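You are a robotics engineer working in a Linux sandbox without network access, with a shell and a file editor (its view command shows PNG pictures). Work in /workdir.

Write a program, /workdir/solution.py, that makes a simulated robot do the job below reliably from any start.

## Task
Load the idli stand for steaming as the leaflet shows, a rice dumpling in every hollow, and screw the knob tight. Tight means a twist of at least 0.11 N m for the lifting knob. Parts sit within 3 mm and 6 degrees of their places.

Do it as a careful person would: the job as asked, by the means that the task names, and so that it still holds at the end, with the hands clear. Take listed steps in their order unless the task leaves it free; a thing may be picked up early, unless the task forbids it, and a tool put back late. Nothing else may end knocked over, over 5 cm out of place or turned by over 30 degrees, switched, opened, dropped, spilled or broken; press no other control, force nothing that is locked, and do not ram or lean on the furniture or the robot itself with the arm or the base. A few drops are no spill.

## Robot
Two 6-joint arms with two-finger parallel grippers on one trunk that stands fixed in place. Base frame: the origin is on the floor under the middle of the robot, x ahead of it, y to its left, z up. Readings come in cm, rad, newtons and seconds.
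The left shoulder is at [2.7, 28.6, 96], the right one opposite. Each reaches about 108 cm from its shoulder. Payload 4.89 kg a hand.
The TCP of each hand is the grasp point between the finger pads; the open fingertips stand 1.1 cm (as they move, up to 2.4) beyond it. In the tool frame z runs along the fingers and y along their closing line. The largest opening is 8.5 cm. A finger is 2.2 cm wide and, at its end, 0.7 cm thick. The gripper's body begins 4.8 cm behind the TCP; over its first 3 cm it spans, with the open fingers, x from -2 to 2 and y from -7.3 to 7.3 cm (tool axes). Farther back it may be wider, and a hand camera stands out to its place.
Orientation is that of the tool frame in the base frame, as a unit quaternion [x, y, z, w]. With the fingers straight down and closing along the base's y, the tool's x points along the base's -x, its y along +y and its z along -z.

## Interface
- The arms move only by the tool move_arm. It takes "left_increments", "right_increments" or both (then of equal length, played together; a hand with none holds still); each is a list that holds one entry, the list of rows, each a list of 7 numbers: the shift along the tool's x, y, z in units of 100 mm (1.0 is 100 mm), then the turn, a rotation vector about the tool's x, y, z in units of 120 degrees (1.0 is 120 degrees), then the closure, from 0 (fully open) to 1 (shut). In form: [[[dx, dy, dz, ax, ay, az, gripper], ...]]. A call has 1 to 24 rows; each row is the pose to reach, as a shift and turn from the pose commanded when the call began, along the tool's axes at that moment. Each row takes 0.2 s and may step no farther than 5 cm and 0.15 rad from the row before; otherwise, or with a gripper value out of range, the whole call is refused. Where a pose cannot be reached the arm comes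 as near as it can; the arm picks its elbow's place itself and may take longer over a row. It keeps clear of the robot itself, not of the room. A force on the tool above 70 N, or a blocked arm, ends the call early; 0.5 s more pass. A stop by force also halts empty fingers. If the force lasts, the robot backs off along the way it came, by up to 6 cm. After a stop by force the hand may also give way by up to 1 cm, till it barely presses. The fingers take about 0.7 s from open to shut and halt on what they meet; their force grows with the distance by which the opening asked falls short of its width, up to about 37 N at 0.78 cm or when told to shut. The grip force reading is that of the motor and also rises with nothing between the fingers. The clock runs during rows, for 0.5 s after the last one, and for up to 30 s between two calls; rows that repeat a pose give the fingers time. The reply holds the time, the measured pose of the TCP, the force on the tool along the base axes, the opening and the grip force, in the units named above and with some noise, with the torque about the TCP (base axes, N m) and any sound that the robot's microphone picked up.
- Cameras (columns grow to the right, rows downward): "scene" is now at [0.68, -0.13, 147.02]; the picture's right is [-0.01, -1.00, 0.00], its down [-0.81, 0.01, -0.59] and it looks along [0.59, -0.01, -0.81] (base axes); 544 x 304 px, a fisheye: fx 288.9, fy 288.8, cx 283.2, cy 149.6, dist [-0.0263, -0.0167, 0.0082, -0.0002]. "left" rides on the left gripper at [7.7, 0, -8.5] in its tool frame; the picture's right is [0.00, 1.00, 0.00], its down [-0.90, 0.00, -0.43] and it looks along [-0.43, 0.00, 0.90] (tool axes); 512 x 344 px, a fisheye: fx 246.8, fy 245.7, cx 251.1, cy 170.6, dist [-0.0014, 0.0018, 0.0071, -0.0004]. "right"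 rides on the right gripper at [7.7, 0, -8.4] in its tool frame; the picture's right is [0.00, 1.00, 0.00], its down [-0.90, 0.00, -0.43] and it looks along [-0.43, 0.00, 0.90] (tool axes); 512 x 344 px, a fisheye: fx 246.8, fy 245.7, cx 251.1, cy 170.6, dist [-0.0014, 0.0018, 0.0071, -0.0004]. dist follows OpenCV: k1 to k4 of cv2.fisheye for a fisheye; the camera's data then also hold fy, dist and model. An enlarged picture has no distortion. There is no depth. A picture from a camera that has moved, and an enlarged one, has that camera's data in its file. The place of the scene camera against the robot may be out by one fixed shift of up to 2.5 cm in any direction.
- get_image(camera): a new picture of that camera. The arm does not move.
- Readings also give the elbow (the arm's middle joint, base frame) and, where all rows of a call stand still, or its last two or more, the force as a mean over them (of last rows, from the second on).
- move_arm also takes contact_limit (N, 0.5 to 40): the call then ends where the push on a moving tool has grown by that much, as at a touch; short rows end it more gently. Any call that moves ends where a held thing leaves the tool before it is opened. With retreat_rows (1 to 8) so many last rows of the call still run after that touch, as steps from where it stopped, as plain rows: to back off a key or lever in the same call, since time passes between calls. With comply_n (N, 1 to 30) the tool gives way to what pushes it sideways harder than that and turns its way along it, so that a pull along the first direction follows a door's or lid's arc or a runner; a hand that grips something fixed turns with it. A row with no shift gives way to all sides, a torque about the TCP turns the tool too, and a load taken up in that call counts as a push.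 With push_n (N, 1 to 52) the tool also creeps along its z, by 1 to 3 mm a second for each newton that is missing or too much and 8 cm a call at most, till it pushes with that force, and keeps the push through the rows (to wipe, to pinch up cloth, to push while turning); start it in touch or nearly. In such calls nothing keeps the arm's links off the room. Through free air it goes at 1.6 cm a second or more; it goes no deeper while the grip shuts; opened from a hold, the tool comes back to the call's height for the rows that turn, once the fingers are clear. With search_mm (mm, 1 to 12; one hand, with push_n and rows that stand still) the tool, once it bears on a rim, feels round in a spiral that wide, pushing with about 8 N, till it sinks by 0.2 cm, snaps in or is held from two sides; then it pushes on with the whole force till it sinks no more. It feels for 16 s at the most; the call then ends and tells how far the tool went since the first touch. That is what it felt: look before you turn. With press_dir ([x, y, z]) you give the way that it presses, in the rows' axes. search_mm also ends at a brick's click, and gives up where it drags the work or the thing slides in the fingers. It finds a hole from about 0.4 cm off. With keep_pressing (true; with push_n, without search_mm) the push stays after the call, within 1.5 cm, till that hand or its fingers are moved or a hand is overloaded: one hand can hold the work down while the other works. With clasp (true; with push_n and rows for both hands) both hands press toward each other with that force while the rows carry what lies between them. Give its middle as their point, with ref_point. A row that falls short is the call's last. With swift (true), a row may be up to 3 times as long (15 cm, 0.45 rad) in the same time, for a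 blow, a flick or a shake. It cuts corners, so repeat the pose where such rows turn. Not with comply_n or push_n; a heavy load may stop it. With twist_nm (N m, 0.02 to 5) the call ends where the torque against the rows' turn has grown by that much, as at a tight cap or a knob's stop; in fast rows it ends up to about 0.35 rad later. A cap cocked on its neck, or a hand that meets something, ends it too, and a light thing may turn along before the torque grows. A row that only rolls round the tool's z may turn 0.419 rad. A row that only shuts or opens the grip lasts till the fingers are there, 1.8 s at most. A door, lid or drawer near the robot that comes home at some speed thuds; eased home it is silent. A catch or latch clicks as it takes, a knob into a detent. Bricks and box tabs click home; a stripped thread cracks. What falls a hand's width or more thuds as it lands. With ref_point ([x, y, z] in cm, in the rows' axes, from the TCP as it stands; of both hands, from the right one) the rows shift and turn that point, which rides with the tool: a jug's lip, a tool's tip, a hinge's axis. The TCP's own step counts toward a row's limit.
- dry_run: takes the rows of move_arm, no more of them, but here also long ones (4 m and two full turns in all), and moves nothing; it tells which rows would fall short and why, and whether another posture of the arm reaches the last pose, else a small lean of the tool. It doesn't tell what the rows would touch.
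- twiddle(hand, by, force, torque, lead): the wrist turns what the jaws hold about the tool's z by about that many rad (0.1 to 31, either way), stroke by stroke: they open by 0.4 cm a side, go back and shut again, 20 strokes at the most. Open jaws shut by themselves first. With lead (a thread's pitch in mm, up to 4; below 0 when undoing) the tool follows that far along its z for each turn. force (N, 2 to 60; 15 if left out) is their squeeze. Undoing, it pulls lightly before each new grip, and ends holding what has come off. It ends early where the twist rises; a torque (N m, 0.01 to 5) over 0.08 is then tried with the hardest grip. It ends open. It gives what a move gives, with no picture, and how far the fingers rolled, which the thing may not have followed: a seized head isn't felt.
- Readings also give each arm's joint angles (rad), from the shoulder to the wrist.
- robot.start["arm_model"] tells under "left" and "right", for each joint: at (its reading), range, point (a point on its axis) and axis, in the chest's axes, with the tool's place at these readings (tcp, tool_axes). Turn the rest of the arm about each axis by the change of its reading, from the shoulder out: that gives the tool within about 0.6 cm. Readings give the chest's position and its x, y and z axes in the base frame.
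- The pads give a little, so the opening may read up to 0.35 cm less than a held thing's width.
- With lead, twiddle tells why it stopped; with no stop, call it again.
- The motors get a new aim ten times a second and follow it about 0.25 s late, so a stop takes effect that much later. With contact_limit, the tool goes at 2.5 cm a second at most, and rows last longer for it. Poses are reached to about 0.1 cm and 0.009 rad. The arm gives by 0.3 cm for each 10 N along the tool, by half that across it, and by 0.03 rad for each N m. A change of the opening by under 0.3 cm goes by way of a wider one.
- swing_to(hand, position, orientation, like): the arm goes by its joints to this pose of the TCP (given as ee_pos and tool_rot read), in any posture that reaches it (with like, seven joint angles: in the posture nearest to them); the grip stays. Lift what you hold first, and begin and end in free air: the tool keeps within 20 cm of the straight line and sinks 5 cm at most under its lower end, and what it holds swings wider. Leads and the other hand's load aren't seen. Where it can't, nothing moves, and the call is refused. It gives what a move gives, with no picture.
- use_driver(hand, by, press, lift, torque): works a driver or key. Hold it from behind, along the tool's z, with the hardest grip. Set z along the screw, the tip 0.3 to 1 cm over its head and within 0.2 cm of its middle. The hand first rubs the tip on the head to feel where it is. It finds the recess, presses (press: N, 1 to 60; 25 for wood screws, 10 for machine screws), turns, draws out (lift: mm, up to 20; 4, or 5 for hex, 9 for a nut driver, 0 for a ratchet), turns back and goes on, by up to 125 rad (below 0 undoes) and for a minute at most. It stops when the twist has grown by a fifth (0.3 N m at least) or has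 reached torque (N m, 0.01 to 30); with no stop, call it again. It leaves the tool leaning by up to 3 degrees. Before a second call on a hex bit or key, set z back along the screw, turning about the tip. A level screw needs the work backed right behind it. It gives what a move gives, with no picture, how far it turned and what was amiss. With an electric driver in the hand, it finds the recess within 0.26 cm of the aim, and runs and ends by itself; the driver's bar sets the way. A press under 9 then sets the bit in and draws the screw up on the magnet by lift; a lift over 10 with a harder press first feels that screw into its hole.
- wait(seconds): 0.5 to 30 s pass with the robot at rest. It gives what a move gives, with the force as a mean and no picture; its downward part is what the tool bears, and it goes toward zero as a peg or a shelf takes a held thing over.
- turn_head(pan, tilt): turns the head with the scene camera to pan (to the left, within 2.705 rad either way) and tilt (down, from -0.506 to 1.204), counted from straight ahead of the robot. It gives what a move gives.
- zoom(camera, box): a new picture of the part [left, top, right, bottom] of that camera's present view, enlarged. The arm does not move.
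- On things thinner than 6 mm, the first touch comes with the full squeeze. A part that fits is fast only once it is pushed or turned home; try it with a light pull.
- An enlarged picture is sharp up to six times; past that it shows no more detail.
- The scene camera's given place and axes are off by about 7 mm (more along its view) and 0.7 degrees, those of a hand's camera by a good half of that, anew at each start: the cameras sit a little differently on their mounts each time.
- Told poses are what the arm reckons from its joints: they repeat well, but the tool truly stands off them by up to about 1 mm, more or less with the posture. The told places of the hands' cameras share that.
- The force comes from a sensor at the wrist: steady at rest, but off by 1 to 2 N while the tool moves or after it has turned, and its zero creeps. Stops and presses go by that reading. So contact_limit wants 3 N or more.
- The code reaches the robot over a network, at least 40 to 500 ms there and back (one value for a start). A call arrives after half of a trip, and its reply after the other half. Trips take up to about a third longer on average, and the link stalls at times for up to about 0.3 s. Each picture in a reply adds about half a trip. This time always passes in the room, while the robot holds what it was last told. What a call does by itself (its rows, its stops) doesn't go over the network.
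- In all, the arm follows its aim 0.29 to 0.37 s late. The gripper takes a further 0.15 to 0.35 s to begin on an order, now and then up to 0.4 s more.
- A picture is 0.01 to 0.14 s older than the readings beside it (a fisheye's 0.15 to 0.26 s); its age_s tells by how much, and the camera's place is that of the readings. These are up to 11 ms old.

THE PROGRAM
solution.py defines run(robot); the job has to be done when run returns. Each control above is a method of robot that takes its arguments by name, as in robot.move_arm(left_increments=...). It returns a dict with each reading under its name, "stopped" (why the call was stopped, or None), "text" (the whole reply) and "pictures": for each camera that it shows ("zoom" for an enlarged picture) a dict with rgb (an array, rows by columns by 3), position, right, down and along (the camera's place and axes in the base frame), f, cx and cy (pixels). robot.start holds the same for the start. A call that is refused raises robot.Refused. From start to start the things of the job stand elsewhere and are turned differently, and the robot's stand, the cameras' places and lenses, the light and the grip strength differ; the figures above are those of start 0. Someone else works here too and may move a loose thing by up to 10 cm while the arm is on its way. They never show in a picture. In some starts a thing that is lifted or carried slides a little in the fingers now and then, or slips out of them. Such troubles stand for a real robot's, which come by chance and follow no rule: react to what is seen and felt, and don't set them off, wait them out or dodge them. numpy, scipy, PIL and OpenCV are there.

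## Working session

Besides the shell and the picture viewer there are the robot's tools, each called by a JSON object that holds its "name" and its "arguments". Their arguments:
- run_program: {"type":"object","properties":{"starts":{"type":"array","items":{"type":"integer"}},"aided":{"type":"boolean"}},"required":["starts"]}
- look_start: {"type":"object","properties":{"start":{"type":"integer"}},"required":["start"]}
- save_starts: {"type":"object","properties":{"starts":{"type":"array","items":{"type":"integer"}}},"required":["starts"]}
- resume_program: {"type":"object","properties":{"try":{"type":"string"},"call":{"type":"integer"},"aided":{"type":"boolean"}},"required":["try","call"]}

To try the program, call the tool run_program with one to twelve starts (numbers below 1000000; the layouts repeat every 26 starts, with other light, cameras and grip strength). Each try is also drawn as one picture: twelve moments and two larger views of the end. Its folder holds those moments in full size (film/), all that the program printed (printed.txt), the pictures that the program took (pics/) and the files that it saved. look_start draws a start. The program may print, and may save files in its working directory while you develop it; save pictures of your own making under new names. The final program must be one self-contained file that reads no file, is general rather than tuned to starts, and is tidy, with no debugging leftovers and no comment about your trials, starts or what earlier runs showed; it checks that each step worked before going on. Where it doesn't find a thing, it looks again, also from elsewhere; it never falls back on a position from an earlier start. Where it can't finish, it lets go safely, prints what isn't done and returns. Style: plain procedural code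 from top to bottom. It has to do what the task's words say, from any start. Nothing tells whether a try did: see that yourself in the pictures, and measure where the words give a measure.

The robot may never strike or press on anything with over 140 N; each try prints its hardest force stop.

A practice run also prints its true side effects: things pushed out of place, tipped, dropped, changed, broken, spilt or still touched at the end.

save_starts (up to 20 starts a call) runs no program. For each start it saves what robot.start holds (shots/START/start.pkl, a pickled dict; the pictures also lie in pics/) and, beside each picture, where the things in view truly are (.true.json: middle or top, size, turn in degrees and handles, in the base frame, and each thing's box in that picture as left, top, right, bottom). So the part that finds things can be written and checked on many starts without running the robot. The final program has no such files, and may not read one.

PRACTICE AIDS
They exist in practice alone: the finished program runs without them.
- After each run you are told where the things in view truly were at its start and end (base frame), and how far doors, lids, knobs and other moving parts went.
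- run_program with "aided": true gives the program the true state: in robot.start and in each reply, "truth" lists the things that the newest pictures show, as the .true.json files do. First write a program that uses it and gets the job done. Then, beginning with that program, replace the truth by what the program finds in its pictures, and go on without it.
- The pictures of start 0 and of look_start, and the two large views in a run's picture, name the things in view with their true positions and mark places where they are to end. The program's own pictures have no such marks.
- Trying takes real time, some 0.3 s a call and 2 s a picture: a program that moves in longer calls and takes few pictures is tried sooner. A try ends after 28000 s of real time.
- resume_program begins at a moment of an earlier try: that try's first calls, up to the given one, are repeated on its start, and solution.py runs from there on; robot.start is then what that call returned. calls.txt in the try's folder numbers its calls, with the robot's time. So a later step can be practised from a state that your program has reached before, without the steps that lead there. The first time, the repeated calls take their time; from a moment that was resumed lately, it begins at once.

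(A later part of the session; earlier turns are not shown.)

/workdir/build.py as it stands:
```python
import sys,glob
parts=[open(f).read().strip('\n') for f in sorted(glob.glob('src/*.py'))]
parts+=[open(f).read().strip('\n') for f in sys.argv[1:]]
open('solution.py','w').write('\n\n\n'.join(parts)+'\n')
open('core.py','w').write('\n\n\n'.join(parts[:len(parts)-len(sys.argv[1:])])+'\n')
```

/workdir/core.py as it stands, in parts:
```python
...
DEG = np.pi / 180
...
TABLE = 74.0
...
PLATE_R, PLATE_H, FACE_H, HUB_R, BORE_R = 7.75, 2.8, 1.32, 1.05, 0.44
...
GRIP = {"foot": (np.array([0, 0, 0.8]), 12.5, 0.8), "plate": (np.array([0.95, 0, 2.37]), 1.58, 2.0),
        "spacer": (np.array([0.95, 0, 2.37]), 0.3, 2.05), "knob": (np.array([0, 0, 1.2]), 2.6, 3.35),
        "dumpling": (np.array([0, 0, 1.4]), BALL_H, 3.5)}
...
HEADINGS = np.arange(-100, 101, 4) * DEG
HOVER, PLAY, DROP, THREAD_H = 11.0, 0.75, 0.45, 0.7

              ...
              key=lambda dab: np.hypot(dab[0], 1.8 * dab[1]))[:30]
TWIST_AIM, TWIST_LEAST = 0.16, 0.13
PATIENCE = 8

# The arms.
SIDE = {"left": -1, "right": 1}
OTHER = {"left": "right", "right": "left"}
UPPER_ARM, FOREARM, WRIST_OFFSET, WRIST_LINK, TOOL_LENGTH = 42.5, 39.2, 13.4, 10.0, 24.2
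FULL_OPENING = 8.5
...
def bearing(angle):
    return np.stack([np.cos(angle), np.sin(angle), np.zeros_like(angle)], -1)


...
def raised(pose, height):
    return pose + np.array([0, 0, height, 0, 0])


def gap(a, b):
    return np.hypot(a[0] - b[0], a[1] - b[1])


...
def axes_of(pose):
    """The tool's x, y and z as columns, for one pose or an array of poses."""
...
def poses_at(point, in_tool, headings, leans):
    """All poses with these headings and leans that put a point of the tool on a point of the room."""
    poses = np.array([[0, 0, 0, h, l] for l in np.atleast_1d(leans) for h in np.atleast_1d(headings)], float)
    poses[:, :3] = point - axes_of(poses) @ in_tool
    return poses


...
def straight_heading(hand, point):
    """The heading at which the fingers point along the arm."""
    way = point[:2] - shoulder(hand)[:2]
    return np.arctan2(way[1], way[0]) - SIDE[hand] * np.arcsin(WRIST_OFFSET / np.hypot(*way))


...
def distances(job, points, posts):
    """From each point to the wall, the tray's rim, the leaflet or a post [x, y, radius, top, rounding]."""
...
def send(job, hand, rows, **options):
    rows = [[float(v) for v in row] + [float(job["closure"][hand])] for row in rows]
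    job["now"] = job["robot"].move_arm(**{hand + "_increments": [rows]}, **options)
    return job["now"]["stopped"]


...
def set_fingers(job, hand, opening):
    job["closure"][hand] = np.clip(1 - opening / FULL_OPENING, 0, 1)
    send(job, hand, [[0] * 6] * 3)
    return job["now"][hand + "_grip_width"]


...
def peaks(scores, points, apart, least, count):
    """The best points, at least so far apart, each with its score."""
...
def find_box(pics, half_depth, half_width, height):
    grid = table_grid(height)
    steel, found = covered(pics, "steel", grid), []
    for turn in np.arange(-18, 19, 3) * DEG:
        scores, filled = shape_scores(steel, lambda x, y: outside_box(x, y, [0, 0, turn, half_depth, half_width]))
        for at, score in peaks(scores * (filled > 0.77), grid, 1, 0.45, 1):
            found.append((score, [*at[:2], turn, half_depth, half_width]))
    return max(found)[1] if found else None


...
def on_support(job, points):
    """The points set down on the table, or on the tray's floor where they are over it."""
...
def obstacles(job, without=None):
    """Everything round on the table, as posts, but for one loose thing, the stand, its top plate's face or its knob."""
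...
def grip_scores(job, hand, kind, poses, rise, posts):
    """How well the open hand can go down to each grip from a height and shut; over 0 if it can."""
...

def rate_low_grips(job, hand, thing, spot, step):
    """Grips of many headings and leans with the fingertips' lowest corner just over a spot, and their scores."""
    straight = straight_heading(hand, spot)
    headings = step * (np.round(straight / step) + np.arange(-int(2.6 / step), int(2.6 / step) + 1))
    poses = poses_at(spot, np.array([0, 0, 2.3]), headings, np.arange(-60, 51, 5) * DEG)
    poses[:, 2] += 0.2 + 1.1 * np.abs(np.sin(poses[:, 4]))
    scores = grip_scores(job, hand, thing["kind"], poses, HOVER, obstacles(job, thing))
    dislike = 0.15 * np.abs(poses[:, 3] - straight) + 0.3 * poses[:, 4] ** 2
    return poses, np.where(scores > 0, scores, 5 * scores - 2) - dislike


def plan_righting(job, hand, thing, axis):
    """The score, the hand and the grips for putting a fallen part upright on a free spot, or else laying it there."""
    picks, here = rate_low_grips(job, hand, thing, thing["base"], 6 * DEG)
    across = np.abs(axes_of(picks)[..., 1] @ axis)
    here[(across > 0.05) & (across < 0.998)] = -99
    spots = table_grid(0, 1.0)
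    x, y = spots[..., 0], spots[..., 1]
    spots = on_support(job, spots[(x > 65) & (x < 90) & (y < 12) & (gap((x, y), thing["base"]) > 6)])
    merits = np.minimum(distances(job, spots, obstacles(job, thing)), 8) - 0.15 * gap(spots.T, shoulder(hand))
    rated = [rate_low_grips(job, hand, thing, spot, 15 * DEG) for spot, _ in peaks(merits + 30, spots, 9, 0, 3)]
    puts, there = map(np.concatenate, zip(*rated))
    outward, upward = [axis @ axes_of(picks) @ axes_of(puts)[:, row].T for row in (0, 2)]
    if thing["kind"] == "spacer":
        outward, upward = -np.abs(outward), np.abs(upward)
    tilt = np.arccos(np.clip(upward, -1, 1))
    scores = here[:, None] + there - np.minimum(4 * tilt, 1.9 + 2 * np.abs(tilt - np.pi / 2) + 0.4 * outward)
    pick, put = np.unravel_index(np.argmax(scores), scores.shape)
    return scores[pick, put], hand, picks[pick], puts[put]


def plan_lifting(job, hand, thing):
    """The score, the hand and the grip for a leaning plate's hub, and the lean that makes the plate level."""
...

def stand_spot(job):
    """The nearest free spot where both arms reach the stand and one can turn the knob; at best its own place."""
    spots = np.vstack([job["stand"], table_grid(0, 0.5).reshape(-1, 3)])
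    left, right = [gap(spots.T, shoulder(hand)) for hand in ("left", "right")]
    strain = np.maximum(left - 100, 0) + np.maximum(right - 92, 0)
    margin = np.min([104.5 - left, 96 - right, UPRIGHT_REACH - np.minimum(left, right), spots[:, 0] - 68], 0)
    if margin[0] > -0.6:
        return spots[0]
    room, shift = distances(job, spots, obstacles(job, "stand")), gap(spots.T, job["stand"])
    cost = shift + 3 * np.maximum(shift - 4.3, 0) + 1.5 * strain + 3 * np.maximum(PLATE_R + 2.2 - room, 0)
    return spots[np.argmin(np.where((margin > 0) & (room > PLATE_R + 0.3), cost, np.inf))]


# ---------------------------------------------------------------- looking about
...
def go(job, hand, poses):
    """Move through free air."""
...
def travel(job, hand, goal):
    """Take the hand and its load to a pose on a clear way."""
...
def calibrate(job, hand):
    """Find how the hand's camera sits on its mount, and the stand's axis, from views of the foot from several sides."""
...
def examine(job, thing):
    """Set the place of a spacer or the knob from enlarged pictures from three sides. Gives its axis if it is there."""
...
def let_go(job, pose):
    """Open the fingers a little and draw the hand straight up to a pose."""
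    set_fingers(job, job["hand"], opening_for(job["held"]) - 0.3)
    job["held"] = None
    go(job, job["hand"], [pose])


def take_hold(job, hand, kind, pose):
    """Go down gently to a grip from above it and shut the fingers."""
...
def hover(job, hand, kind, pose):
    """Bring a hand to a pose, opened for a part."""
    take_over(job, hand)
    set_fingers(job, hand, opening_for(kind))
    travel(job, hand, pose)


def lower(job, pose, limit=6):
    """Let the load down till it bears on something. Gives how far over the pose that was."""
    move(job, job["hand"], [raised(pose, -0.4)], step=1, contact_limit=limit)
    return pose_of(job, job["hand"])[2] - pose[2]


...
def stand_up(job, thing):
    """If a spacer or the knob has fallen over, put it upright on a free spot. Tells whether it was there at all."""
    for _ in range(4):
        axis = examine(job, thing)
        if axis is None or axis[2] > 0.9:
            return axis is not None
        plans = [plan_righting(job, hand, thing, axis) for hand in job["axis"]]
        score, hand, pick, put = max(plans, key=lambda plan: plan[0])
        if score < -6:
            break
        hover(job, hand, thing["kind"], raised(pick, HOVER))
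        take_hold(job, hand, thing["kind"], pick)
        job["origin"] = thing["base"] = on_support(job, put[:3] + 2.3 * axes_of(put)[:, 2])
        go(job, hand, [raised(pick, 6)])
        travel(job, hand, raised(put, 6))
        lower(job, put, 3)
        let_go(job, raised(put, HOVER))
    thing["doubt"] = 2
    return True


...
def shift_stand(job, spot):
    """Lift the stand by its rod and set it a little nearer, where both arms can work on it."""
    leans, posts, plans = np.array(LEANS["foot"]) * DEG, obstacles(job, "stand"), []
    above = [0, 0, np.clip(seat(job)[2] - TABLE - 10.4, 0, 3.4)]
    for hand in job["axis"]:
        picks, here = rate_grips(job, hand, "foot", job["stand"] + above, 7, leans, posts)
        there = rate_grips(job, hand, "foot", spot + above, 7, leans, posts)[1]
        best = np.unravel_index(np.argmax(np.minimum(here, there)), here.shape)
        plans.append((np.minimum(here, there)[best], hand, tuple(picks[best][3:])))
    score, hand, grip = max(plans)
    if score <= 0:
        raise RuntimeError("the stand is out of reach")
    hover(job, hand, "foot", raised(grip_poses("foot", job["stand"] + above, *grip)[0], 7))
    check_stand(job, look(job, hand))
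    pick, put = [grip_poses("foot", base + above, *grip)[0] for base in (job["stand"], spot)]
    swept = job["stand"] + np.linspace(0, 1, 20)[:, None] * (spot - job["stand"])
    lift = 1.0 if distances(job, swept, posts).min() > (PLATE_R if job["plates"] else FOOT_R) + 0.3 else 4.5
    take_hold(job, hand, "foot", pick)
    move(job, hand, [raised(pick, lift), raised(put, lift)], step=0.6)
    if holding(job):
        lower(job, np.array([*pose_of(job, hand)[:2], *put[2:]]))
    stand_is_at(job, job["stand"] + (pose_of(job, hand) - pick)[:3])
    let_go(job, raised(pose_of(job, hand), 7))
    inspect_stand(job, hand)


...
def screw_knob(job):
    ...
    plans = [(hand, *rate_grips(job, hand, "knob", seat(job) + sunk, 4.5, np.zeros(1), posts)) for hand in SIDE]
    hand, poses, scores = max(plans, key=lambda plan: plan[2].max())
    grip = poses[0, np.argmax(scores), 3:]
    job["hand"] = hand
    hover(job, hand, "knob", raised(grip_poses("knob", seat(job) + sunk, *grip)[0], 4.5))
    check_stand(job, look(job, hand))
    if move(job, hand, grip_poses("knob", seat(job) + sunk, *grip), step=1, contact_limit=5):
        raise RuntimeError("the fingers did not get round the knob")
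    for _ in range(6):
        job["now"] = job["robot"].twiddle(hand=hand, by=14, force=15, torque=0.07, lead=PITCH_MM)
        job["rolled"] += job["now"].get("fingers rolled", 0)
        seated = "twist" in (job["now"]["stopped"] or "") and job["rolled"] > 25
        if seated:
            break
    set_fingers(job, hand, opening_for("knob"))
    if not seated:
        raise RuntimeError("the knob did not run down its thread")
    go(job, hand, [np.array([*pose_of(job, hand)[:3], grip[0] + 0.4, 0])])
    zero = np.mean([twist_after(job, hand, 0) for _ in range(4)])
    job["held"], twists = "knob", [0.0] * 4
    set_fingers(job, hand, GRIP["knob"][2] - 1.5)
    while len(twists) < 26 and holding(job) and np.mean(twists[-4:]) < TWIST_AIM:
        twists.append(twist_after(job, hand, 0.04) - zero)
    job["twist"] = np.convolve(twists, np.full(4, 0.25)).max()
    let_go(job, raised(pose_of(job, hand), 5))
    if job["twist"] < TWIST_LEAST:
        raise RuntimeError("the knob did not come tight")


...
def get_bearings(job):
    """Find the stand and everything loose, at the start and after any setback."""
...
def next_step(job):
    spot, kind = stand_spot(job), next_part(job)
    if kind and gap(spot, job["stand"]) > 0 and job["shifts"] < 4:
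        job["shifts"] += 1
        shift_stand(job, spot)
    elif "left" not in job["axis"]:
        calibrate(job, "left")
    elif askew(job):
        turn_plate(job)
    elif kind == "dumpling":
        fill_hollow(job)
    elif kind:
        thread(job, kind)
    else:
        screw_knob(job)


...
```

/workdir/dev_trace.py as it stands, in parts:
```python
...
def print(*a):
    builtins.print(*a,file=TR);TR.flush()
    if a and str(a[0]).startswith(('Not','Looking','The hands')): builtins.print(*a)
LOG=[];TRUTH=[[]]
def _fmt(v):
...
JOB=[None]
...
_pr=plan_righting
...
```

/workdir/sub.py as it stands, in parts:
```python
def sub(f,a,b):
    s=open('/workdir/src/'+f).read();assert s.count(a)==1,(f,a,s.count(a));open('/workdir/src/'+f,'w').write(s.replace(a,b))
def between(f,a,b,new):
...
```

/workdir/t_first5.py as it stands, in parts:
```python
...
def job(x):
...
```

View /tmp/show.png

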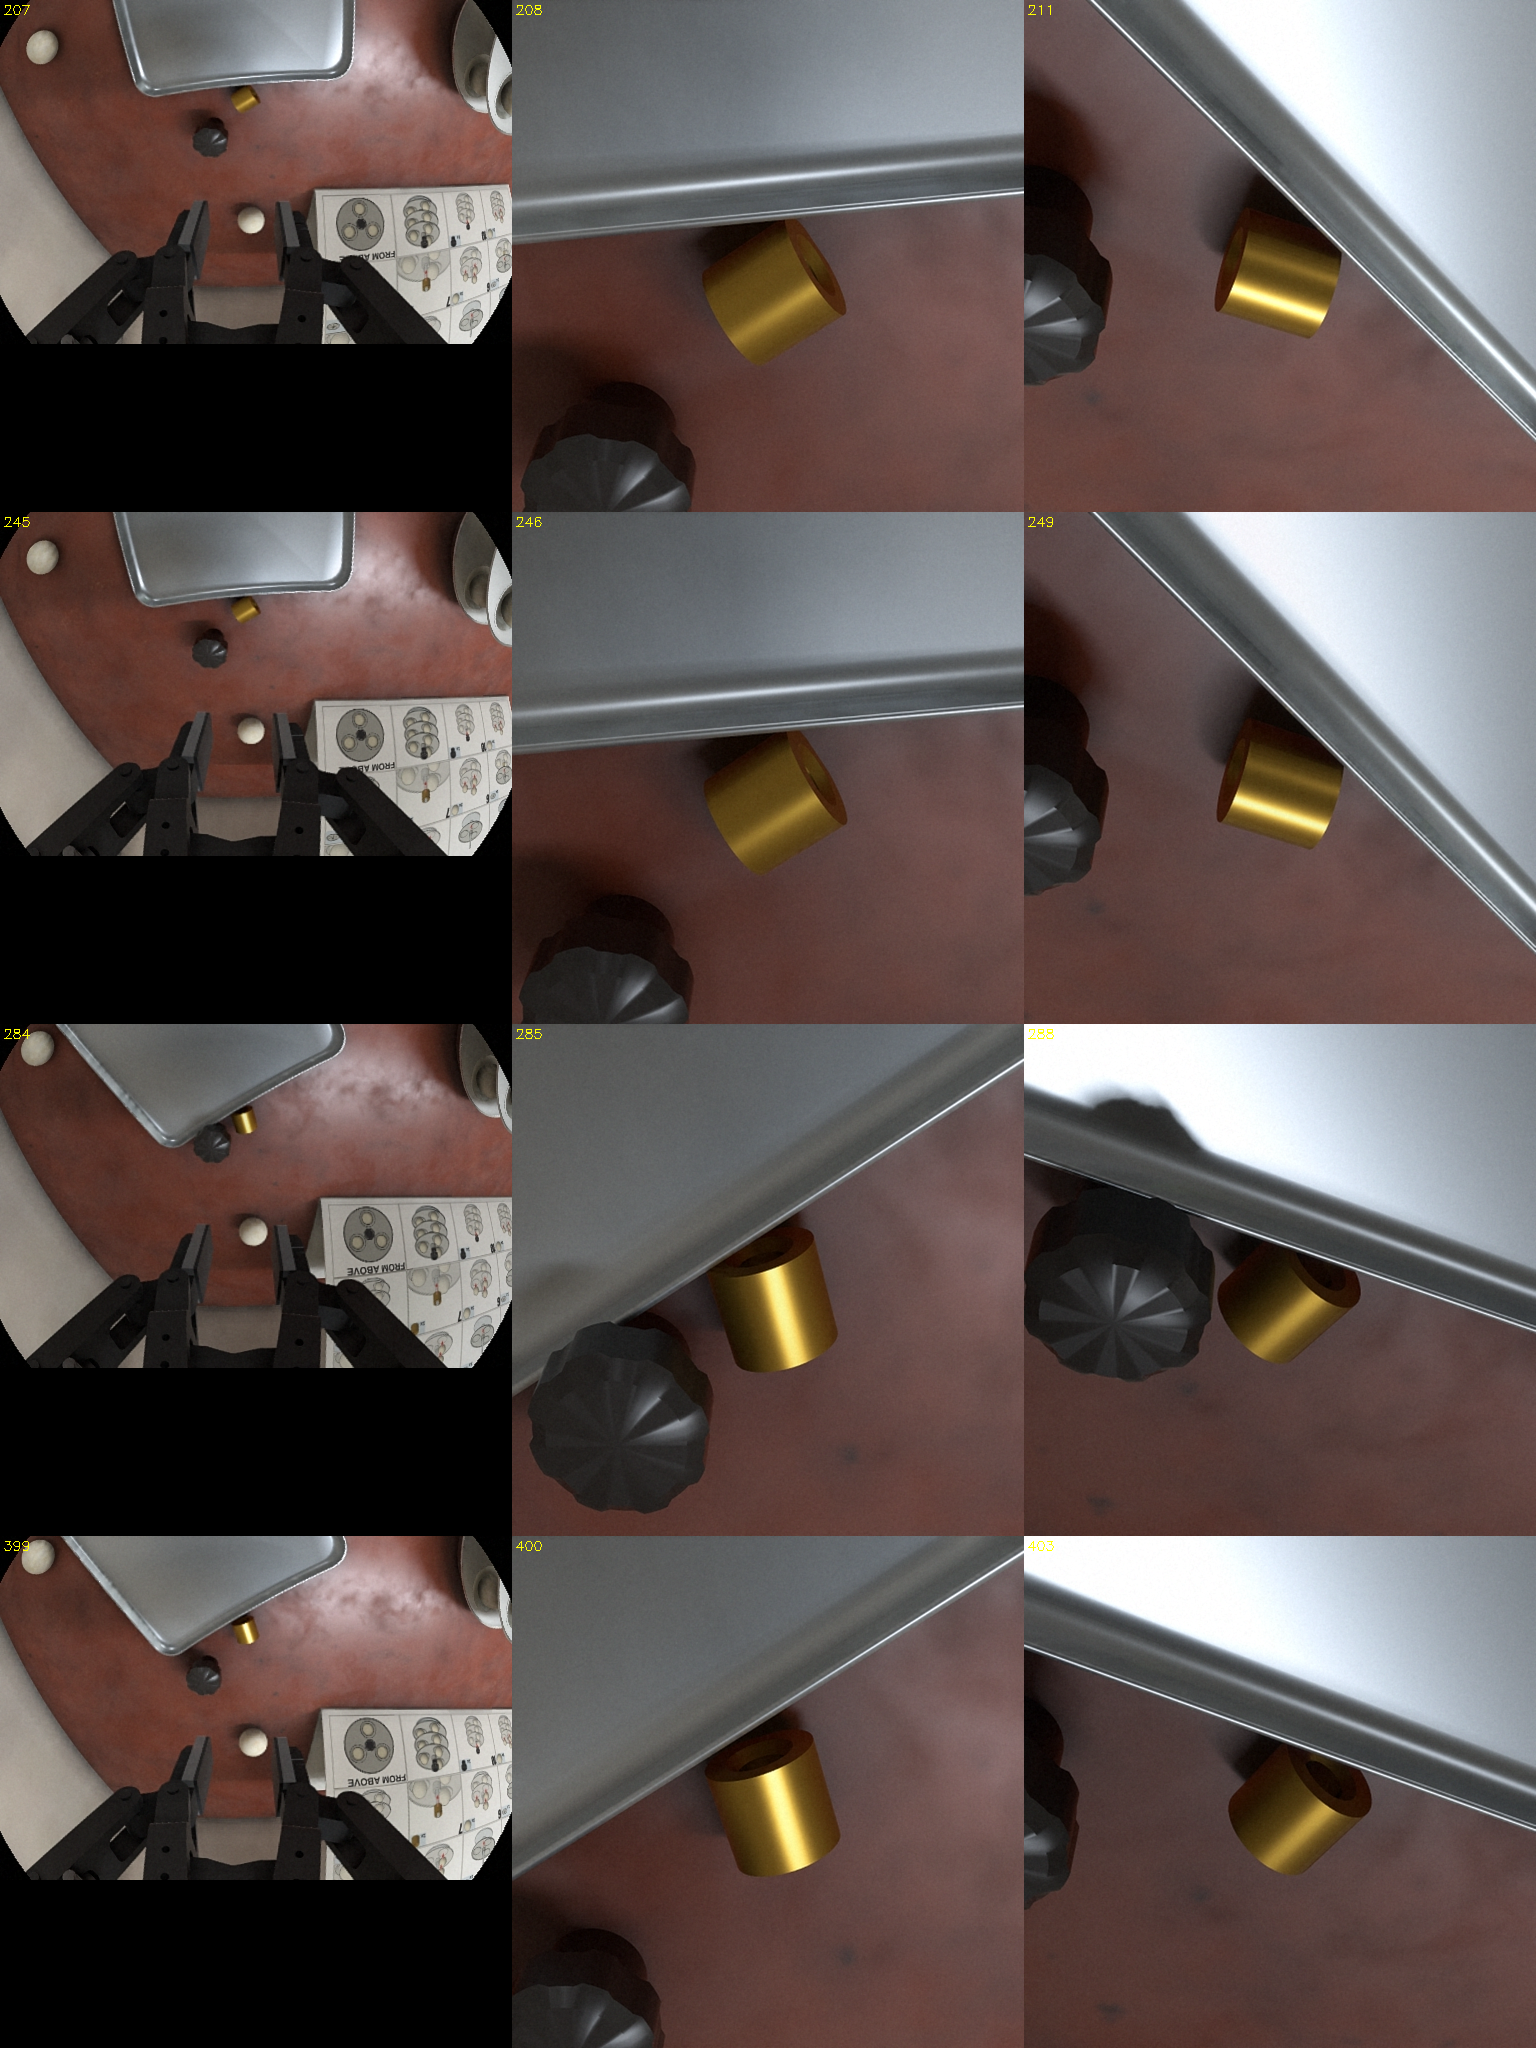

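```bash
cd /workdir && cat sub.py && cat > /tmp/edit28.py <<'EOF'
import sys; sys.path.insert(0,'/workdir')
from sub import *
import glob
def where(text):
    f=[f for f in sorted(glob.glob('src/*.py')) if text in open(f).read()]
    assert len(f)==1,(text,f)
    return f[0]
def rep(a,b):
    f=where(a);s=open(f).read();assert s.count(a)==1,a
    open(f,'w').write(s.replace(a,b))

rep("for turn in np.arange(-18, 19, 3) * DEG:","for turn in np.arange(-45, 45, 3) * DEG:")

rep('''def rate_low_grips(job, hand, thing, spot, step):
    """Grips of many headings and leans with the fingertips' lowest corner just over a spot, and their scores."""
    straight = straight_heading(hand, spot)
    headings = step * (np.round(straight / step) + np.arange(-int(2.6 / step), int(2.6 / step) + 1))
    poses = poses_at(spot, np.array([0, 0, 2.3]), headings, np.arange(-60, 51, 5) * DEG)
    poses[:, 2] += 0.2 + 1.1 * np.abs(np.sin(poses[:, 4]))
''','''def rate_low_grips(job, hand, thing, spot, step, pinch):
    """Grips of many headings and leans, and their scores, with the fingertips just over a spot or over a rim by it."""
    straight = straight_heading(hand, spot)
    headings = step * (np.round(straight / step) + np.arange(-int(2.6 / step), int(2.6 / step) + 1))
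    if pinch:
        poses = poses_at([*spot[:2], TABLE + PINCH_H], np.array([0.7, 0, 2.37]), headings, np.arange(5, 46, 5) * DEG)
        poses[:, 2] += 0.4 * np.sin(poses[:, 4])
    else:
        poses = poses_at(spot, np.array([0, 0, 2.3]), headings, np.arange(-60, 51, 5) * DEG)
        poses[:, 2] += 0.2 + 1.1 * np.abs(np.sin(poses[:, 4]))
''')
rep('''def plan_righting(job, hand, thing, axis):
    """The score, the hand and the grips for putting a fallen part upright on a free spot, or else laying it there."""
    picks, here = rate_low_grips(job, hand, thing, thing["base"], 6 * DEG)
    across = np.abs(axes_of(picks)[..., 1] @ axis)
    here[(across > 0.05) & (across < 0.998)] = -99
''','''def plan_righting(job, hand, thing, axis, pinch):
    """The score, the hand and the grips for putting a fallen part upright on a free spot, or else laying it there.

    A pinch takes a spacer that lies against a rim by the top of its two ends.
    """
    picks, here = rate_low_grips(job, hand, thing, thing["base"], 6 * DEG, pinch)
    across = np.abs(axes_of(picks)[..., 1] @ axis)
    here[(across < 0.998) & ((across > 0.05) | pinch)] = -99
''')
rep('''    rated = [rate_low_grips(job, hand, thing, spot, 15 * DEG) for spot, _ in peaks(merits + 30, spots, 9, 0, 3)]''',
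'''    rated = [rate_low_grips(job, hand, thing, spot, 15 * DEG, pinch) for spot, _ in peaks(merits + 30, spots, 9, 0, 3)]''')
rep('''    return scores[pick, put], hand, picks[pick], puts[put]


def plan_lifting''','''    return scores[pick, put] + 2.5 * pinch, hand, picks[pick], puts[put]


def plan_lifting''')
rep("HOVER, PLAY, DROP, THREAD_H = 11.0, 0.75, 0.45, 0.7","HOVER, PLAY, DROP, THREAD_H, PINCH_H = 11.0, 0.75, 0.45, 0.7, 1.5")

rep('''def stand_spot(job):
    """The nearest free spot where both arms reach the stand and one can turn the knob; at best its own place."""
''','''def stand_spot(job, shunned=None):
    """The nearest free spot, at best the present one, where the arms can work on the stand, clear of a shunned part."""
''')
rep('''    if margin[0] > -0.6:
        return spots[0]
''','''    if margin[0] > -0.6 and shunned is None:
        return spots[0]
''')
rep('''3 * np.maximum(PLATE_R + 2.2 - room, 0)
''','''3 * np.maximum(PLATE_R + 2.2 - room, 0)
    if shunned is not None:
        cost += 8 * np.maximum(PLATE_R + 6 - gap(spots.T, shunned), 0)
''')
rep('''    for _ in range(4):
        axis = examine(job, thing)
        if axis is None or axis[2] > 0.9:
            return axis is not None
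        plans = [plan_righting(job, hand, thing, axis) for hand in job["axis"]]
''','''    for _ in range(6):
        axis = examine(job, thing)
        if axis is not None and gap(thing["base"], job["stand"]) < PLATE_R + 2.5 and job["shifts"] < SHIFTS:
            shift_stand(job, stand_spot(job, thing["base"]))
            continue
        if axis is None or axis[2] > 0.9:
            return axis is not None
        hemmed = thing["kind"] == "spacer" and distances(job, thing["base"] + [0, 0, 1], obstacles(job, thing)) < 2.8
        plans = [plan_righting(job, hand, thing, axis, pinch) for hand in job["axis"] for pinch in {False, hemmed}]
''')
rep("PATIENCE = 8","PATIENCE, SHIFTS = 8, 5")
rep('''job["shifts"] < 4:
        job["shifts"] += 1
''','''job["shifts"] < SHIFTS:
''')
rep('''    """Lift the stand by its rod and set it a little nearer, where both arms can work on it."""
''','''    """Lift the stand by its rod and set it on a spot close by."""
    job["shifts"] += 1
''')
rep('''    set_fingers(job, hand, GRIP["knob"][2] - 1.5)
''','''    set_fingers(job, hand, GRIP["knob"][2] - 1.5)
    send(job, hand, [[0, 0, BEAR_DOWN / 10, 0, 0, 0]])
''')
rep('''TWIST_AIM, TWIST_LEAST = 0.16, 0.13
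''','''TWIST_AIM, TWIST_LEAST = 0.16, 0.13

# How far the hand bears down on the knob to keep the stand from turning along.
BEAR_DOWN = 0.25

# The most setbacks in a row, and the most times that the stand is moved.
''')
EOF
python3 /tmp/edit28.py && python3 build.py && python3 lint.py && diff <(cat /tmp/src_v27/*.py) <(cat src/*.py); cat t_first5.py | head -40; cat dig.py
```

```text
def sub(f,a,b):
    s=open('/workdir/src/'+f).read();assert s.count(a)==1,(f,a,s.count(a));open('/workdir/src/'+f,'w').write(s.replace(a,b))
def between(f,a,b,new):
    s=open('/workdir/src/'+f).read();i=s.index(a);k=s.index(b,i);open('/workdir/src/'+f,'w').write(s[:i]+new+s[k:])
shadows gap a
shadows along_path a
shadows send row
shadows plan_transfer a
shadows plan_righting row
unused set() long [] lines 1493
68c68
< HOVER, PLAY, DROP, THREAD_H = 11.0, 0.75, 0.45, 0.7
---
> HOVER, PLAY, DROP, THREAD_H, PINCH_H = 11.0, 0.75, 0.45, 0.7, 1.5
74c74,79
< PATIENCE = 8
---
> 
> # How far the hand bears down on the knob to keep the stand from turning along.
> BEAR_DOWN = 0.25
> 
> # The most setbacks in a row, and the most times that the stand is moved.
> PATIENCE, SHIFTS = 8, 5
565c570
<     for turn in np.arange(-18, 19, 3) * DEG:
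---
>     for turn in np.arange(-45, 45, 3) * DEG:
730,731c735,736
< def rate_low_grips(job, hand, thing, spot, step):
<     """Grips of many headings and leans with the fingertips' lowest corner just over a spot, and their scores."""
---
> def rate_low_grips(job, hand, thing, spot, step, pinch):
>     """Grips of many headings and leans, and their scores, with the fingertips just over a spot or over a rim by it."""
734,735c739,744
<     poses = poses_at(spot, np.array([0, 0, 2.3]), headings, np.arange(-60, 51, 5) * DEG)
<     poses[:, 2] += 0.2 + 1.1 * np.abs(np.sin(poses[:, 4]))
---
>     if pinch:
>         poses = poses_at([*spot[:2], TABLE + PINCH_H], np.array([0.7, 0, 2.37]), headings, np.arange(5, 46, 5) * DEG)
>         poses[:, 2] += 0.4 * np.sin(poses[:, 4])
>     else:
>         poses = poses_at(spot, np.array([0, 0, 2.3]), headings, np.arange(-60, 51, 5) * DEG)
>         poses[:, 2] += 0.2 + 1.1 * np.abs(np.sin(poses[:, 4]))
741,743c750,755
< def plan_righting(job, hand, thing, axis):
<     """The score, the hand and the grips for putting a fallen part upright on a free spot, or else laying it there."""
<     picks, here = rate_low_grips(job, hand, thing, thing["base"], 6 * DEG)
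---
> def plan_righting(job, hand, thing, axis, pinch):
>     """The score, the hand and the grips for putting a fallen part upright on a free spot, or else laying it there.
> 
>     A pinch takes a spacer that lies against a rim by the top of its two ends.
>     """
>     picks, here = rate_low_grips(job, hand, thing, thing["base"], 6 * DEG, pinch)
745c757
<     here[(across > 0.05) & (across < 0.998)] = -99
---
>     here[(across < 0.998) & ((across > 0.05) | pinch)] = -99
750c762
<     rated = [rate_low_grips(job, hand, thing, spot, 15 * DEG) for spot, _ in peaks(merits + 30, spots, 9, 0, 3)]
---
>     rated = [rate_low_grips(job, hand, thing, spot, 15 * DEG, pinch) for spot, _ in peaks(merits + 30, spots, 9, 0, 3)]
758c770
<     return scores[pick, put], hand, picks[pick], puts[put]
---
>     return scores[pick, put] + 2.5 * pinch, hand, picks[pick], puts[put]
800,801c812,813
< def stand_spot(job):
<     """The nearest free spot where both arms reach the stand and one can turn the knob; at best its own place."""
---
> def stand_spot(job, shunned=None):
>     """The nearest free spot, at best the present one, where the arms can work on the stand, clear of a shunned part."""
806c818
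<     if margin[0] > -0.6:
---
>     if margin[0] > -0.6 and shunned is None:
809a822,823
>     if shunned is not None:
>         cost += 8 * np.maximum(PLATE_R + 6 - gap(spots.T, shunned), 0)
1175c1189
<     for _ in range(4):
---
>     for _ in range(6):
1176a1191,1193
>         if axis is not None and gap(thing["base"], job["stand"]) < PLATE_R + 2.5 and job["shifts"] < SHIFTS:
>             shift_stand(job, stand_spot(job, thing["base"]))
>             continue
1179c1196,1197
<         plans = [plan_righting(job, hand, thing, axis) for hand in job["axis"]]
---
>         hemmed = thing["kind"] == "spacer" and distances(job, thing["base"] + [0, 0, 1], obstacles(job, thing)) < 2.8
>         plans = [plan_righting(job, hand, thing, axis, pinch) for hand in job["axis"] for pinch in {False, hemmed}]
1296c1314,1315
<     """Lift the stand by its rod and set it a little nearer, where both arms can work on it."""
---
>     """Lift the stand by its rod and set it on a spot close by."""
>     job["shifts"] += 1
1351a1371
>     send(job, hand, [[0, 0, BEAR_DOWN / 10, 0, 0, 0]])
1399,1400c1419
<     if kind and gap(spot, job["stand"]) > 0 and job["shifts"] < 4:
<         job["shifts"] += 1
---
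>     if kind and gap(spot, job["stand"]) > 0 and job["shifts"] < SHIFTS:
from t_first import *
import pickle
def job(x):
    d,F=x
    T=toned_first(F);L,R=T['left'][0],T['right'][0]
    j={};find_stand(j,R+L);st=j['stand'];ok,bad=[],[]
    for p in R+L:
        sc=shape_scores(covered([p],'steel',table_grid(FOOT_H)),lambda x,y:np.hypot(x,y)-FOOT_R)[0]
        pk=peaks(sc,table_grid(0),1.7*FOOT_R,0,3)
        ok.append(max([v for at,v in pk if gap(at,st)<5],default=0));bad+=[v for at,v in pk if gap(at,st)>=5]
    b=find_box(R+L,9.65,21,0)
    return d[5:].ljust(14)+'stand %5.1f %5.1f  ok %s bad %.2f  leaflet %5.1f %5.1f %3.0f'%(*st[:2],' '.join('%.2f'%v for v in ok),max(bad),b[0],b[1],b[2]/DEG)
from multiprocessing import Pool
with Pool(2) as p:
    for s in p.imap(job,list(firsts())): print(s,flush=True)
import sys,re,glob
for d in sys.argv[1:]:
    print('==',d)
    for l in open(d+'/trace.txt').read().split('\n'):
        show=False
        m=re.search(r'held (\w+): ahead (\S+) side (\S+) up (\S+) tilt (\d+)',l)
        if m: show=max(abs(float(m[i])) for i in (2,3,4))>0.3 or (int(m[5])>3 and m[1]!='dumpling')
        elif re.search(r' lower .*-> (\S+)$',l): show=float(l.split()[-1])>0.3 or float(l.split()[-1])<(-0.6 if '] 4 ->' in l else -0.3)
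        elif ' send ' in l: show='contact' not in l and 'sank' not in l
        elif re.search(r'measure.*False$|SOUND|Not |Looking|FORCED|ODD|Error|File|plan_righting [^-]|set_down',l): show=True
        if show: print(re.sub(r'^ *[\d.]+ #','#',l)[:200])
```

```bash
cd /workdir && cat > dev_place.py <<'EOF'
def _truth(kind,near):
    c=[t for e in LOG[-3:] for t in e['truth'] if kind in t['name']][::-1]
    t=min(c,key=lambda t:gap(t['centre'],near)) if c else None
    return t
_ex=examine
def examine(job,thing):
    r=_ex(job,thing);t=_truth(thing['kind'],thing['base']);print('   TRUE',t and (t['centre'],t['tilt'],t['yaw']),'est',_fmt(thing['base']),_fmt(r))
    return r
def _carry(job,thing,hand,pick,put):
    hover(job,hand,thing['kind'],raised(pick,HOVER));take_hold(job,hand,thing['kind'],pick)
    job['origin']=thing['base']=on_support(job,put[:3]+2.3*axes_of(put)[:,2])
    go(job,hand,[raised(pick,6)]);travel(job,hand,raised(put,6));lower(job,put,3);let_go(job,raised(put,HOVER))
def _lay(job,thing):
    for _ in range(3):
        ax=examine(job,thing)
        if ax[2]<.9: return ax
        P=[_pr(job,h,thing,bearing(np.round((straight_heading(h,thing['base'])+d)/(6*DEG))*6*DEG),False) for h in job['axis'] for d in (0,.6,-.6)]
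        _carry(job,thing,*max(P,key=lambda p:p[0])[1:])
    raise RuntimeError('test: not laid')
def _place(job,thing,rng,mode):
    ax=_lay(job,thing)
    sc,hand,pick,_=_pr(job,'right',thing,ax,True)
    tr=[t for e in LOG for t in e['truth'] if 'tray' in t['name']][-1]
    for _ in range(300):
        hd=rng.uniform(-1,1)*1.5+straight_heading(hand,thing['base']);a=bearing(hd+np.pi/2)
        if mode=='stand':
            spot=job['stand']+rng.uniform(7.6,9)*bearing(np.array(rng.uniform(0,2*np.pi)))
        else:
            ang=np.array(tr['yaw']*DEG+rng.integers(4)*np.pi/2);n=bearing(ang);c=abs(a@n)
            sup=.95*c+1.03*np.sqrt(1-c*c)
            spot=np.array([*tr['centre'][:2],TABLE])+n*((10.05+sup) if mode=='out' else (9.0-sup))+rng.uniform(-7,7)*bearing(ang+np.pi/2)
        put=poses_at([*spot[:2],TABLE+PINCH_H],np.array([.7,0,2.37]),hd,pick[4]);put[:,2]+=.4*np.sin(pick[4])
        if spot[0]>62 and spot[1]>job['wall']+4 and grip_scores(job,hand,'spacer',put,HOVER,obstacles(job,thing))[0]>0: break
    else: raise RuntimeError('test: no place')
    print('PLACE',mode,_fmt(spot),'stand',_fmt(job['stand']))
    _carry(job,thing,hand,pick,put[0]);thing['base']=on_support(job,spot)
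_lsd=load_stand
def load_stand(job):
    JOB[0]=job
    rng=np.random.default_rng(int(abs(job['now']['left_ee_pos'][0])*100))
    try:
        get_bearings(job)
        if gap(stand_spot(job),job['stand'])>0: shift_stand(job,stand_spot(job))
        calibrate(job,'left')
        S=[t for t in job['things'] if t['kind']=='spacer']
        _place(job,S[0],rng,rng.choice(['out','out','in']))
        _place(job,S[1],rng,rng.choice(['out','stand','stand']))
    except RuntimeError as e:
        print('Not placed',e)
    print('TEST BEGINS')
    return _lsd(job)
EOF
sed -i "s/^def twist_after_dummy//" dev_trace.py
cat >> dev_trace.py <<'EOF'
_ta=twist_after
def twist_after(job,hand,turn):
    r=_ta(job,hand,turn);print('      force',job['now'][hand+'_wrist_force']);return r
EOF
python3 build.py dev_trace.py dev_place.py && python3 -c "import solution"; (time python3 t_first5.py) 2>&1 | tail -60
```

```text
036_start1013 stand  79.8  -8.0  ok 0.00 0.99 0.99 0.58 0.98 bad 0.57  leaflet 112.6  -1.2   0
036_start1012 stand  81.0  -7.6  ok 0.00 0.99 0.97 0.59 0.98 bad 0.52  leaflet 111.4  -1.2   0
036_start1010 stand  87.8   5.6  ok 0.00 0.98 0.97 0.97 0.55 bad 0.51  leaflet 113.0  -6.8  -6
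035_start1009 stand  86.2 -18.0  ok 0.00 0.98 0.48 0.00 0.98 bad 0.58  leaflet 113.0 -18.0   3
035_start1008 stand  87.4  -3.6  ok 0.00 0.98 0.97 0.97 0.98 bad 0.57  leaflet 113.0 -12.8   3
035_start1007 stand  65.8  -8.8  ok 0.00 0.84 0.75 0.00 0.99 bad 0.57  leaflet 115.8  -9.6   6
035_start1006 stand  87.8 -14.8  ok 0.00 0.98 0.65 0.55 0.98 bad 0.53  leaflet 113.8 -10.8   3
035_start1005 stand  91.8 -21.6  ok 0.00 0.98 0.00 0.00 0.95 bad 0.50  leaflet 112.6  -5.6  -3
035_start1004 stand  76.2  -6.8  ok 0.00 0.98 0.97 0.57 0.98 bad 0.54  leaflet 108.6  -4.4  -3
035_start1003 stand  85.4  -6.4  ok 0.00 0.98 0.97 0.98 0.98 bad 0.45  leaflet 117.8  -9.2 -18
035_start1001 stand  87.0 -15.2  ok 0.00 0.97 0.62 0.45 0.95 bad 0.57  leaflet 115.4 -10.8   3
035_start1000 stand  73.4 -22.8  ok 0.00 0.91 0.42 0.00 0.96 bad 0.51  leaflet 112.6  -8.0   3
034_start71   stand  66.6  -8.4  ok 0.00 0.88 0.84 0.00 0.99 bad 0.58  leaflet 115.0  -9.6   6
034_start70   stand  87.4 -14.8  ok 0.00 0.99 0.63 0.55 0.94 bad 0.54  leaflet 113.4 -10.4   3
034_start69   stand  90.2 -21.2  ok 0.00 0.97 0.00 0.00 0.97 bad 0.50  leaflet 111.4  -5.6  -6
034_start68   stand  77.4  -6.0  ok 0.00 0.98 0.98 0.56 0.98 bad 0.53  leaflet 109.4  -4.8  -3
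034_start67   stand  85.0  -6.0  ok 0.00 0.98 0.98 0.98 0.98 bad 0.44  leaflet 117.4  -8.4 -18
034_start66   stand  77.8 -19.6  ok 0.00 0.99 0.56 0.00 0.95 bad 0.55  leaflet 112.6 -11.2  -6
033_start65   stand  86.6 -15.6  ok 0.00 0.98 0.58 0.43 0.94 bad 0.59  leaflet 114.6 -10.8   3
033_start64   stand  73.4 -22.4  ok 0.00 0.91 0.42 0.00 0.97 bad 0.54  leaflet 113.0  -8.0   3
033_start60   stand  89.4  -7.2  ok 0.00 0.99 0.95 0.97 0.97 bad 0.47  leaflet 110.2  -9.6   0
029_start63   stand  76.6 -20.4  ok 0.00 0.98 0.53 0.00 0.98 bad 0.59  leaflet 113.0 -17.2  15
029_start62   stand  85.0  -9.2  ok 0.00 0.96 0.95 0.73 0.99 bad 0.49  leaflet 118.2  -9.6  -6
029_start61   stand  85.8 -13.2  ok 0.00 0.99 0.81 0.46 0.98 bad 0.50  leaflet 121.0 -11.6  -9
026_start59   stand  88.6  -9.6  ok 0.00 0.99 0.96 0.99 0.99 bad 0.51  leaflet 113.4 -10.8   6
026_start58   stand  80.6  -4.8  ok 0.00 0.99 0.98 0.91 0.98 bad 0.45  leaflet 109.8  -5.2   6
026_start57   stand  87.0 -13.6  ok 0.00 0.94 0.68 0.46 0.93 bad 0.55  leaflet 118.2 -27.2   0
026_start56   stand  81.0  -6.8  ok 0.00 0.98 0.97 0.74 0.98 bad 0.57  leaflet 114.2  -0.4  -3
026_start55   stand  78.6 -16.4  ok 0.00 0.99 0.75 0.00 0.98 bad 0.58  leaflet 113.8 -25.6   9
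026_start22   stand  86.2   5.6  ok 0.00 0.99 0.97 0.97 0.56 bad 0.50  leaflet 111.8  -6.4  -6
025_start9    stand  84.6 -14.0  ok 0.00 0.99 0.79 0.48 0.98 bad 0.53  leaflet 119.4 -11.2  -6
025_start8    stand  89.4  -7.2  ok 0.00 0.99 0.98 0.97 0.97 bad 0.51  leaflet 109.8  -9.6   0
025_start7    stand  87.4  -9.6  ok 0.00 0.99 0.99 0.91 0.95 bad 0.55  leaflet 112.2 -10.4   6
025_start6    stand  81.8  -4.8  ok 0.00 0.99 0.97 0.84 0.99 bad 0.48  leaflet 109.8  -4.8   6
024_start5    stand  86.2 -14.4  ok 0.00 0.96 0.67 0.54 0.93 bad 0.57  leaflet 116.6 -26.0  -3
024_start4    stand  80.6  -6.4  ok 0.00 0.99 0.97 0.71 0.96 bad 0.58  leaflet 113.8   0.0  -3
024_start3    stand  78.6 -16.4  ok 0.00 0.98 0.78 0.00 0.98 bad 0.57  leaflet 113.8 -26.4   9
024_start2    stand  75.8  -8.0  ok 0.00 0.97 0.96 0.44 0.97 bad 0.59  leaflet 112.6 -13.2  -3
024_start1    stand  90.6 -11.2  ok 0.00 0.99 0.84 0.98 0.98 bad 0.57  leaflet 111.4 -10.4   3
024_start0    stand  78.6 -12.8  ok 0.00 0.95 0.92 0.00 0.97 bad 0.54  leaflet 120.6  -6.8  -9
023_start54   stand  77.0  -8.8  ok 0.00 0.99 0.99 0.45 0.99 bad 0.58  leaflet 113.8 -13.6   0
023_start52   stand  77.8 -12.8  ok 0.00 0.97 0.94 0.00 0.97 bad 0.54  leaflet 120.6  -6.8  -6
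023_start25   stand  80.6  -6.8  ok 0.00 0.98 0.97 0.65 0.97 bad 0.58  leaflet 114.6  -0.8   0
023_start24   stand  80.6  -8.4  ok 0.00 0.98 0.98 0.69 0.97 bad 0.57  leaflet 111.0  -1.6   0
023_start23   stand  89.0 -14.4  ok 0.00 0.99 0.63 0.73 0.98 bad 0.57  leaflet 111.0 -15.2   3
023_start21   stand  82.6 -18.8  ok 0.00 0.99 0.49 0.00 0.99 bad 0.57  leaflet 111.4 -18.0   0
022_start20   stand  87.4  -4.0  ok 0.00 0.99 0.98 0.96 0.96 bad 0.57  leaflet 112.6 -13.2   6
022_start19   stand  66.6  -8.4  ok 0.00 0.84 0.78 0.00 0.98 bad 0.59  leaflet 114.6  -9.6   6
022_start18   stand  87.8 -14.8  ok 0.00 0.99 0.62 0.54 0.98 bad 0.54  leaflet 114.2 -11.2   3
022_start17   stand  91.8 -20.8  ok 0.00 0.98 0.00 0.00 0.96 bad 0.51  leaflet 113.0  -5.6  -3
022_start15   stand  85.8  -6.4  ok 0.00 0.98 0.96 0.98 0.98 bad 0.45  leaflet 119.0  -9.2 -18
022_start14   stand  78.6 -20.0  ok 0.00 0.97 0.49 0.00 0.97 bad 0.57  leaflet 114.2 -11.6  -6
022_start13   stand  86.6 -15.2  ok 0.00 0.99 0.62 0.48 0.97 bad 0.57  leaflet 114.6 -10.8   3
022_start12   stand  73.0 -22.0  ok 0.00 0.90 0.45 0.00 0.98 bad 0.56  leaflet 111.4  -6.8   6
017_start11   stand  77.8 -19.6  ok 0.00 0.97 0.53 0.00 0.96 bad 0.57  leaflet 114.2 -18.4  15
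017_start10   stand  82.6 -10.0  ok 0.00 0.96 0.96 0.63 0.97 bad 0.56  leaflet 115.0  -9.6  -6

real	0m33.349s
user	1m3.501s
sys	0m0.810s
```

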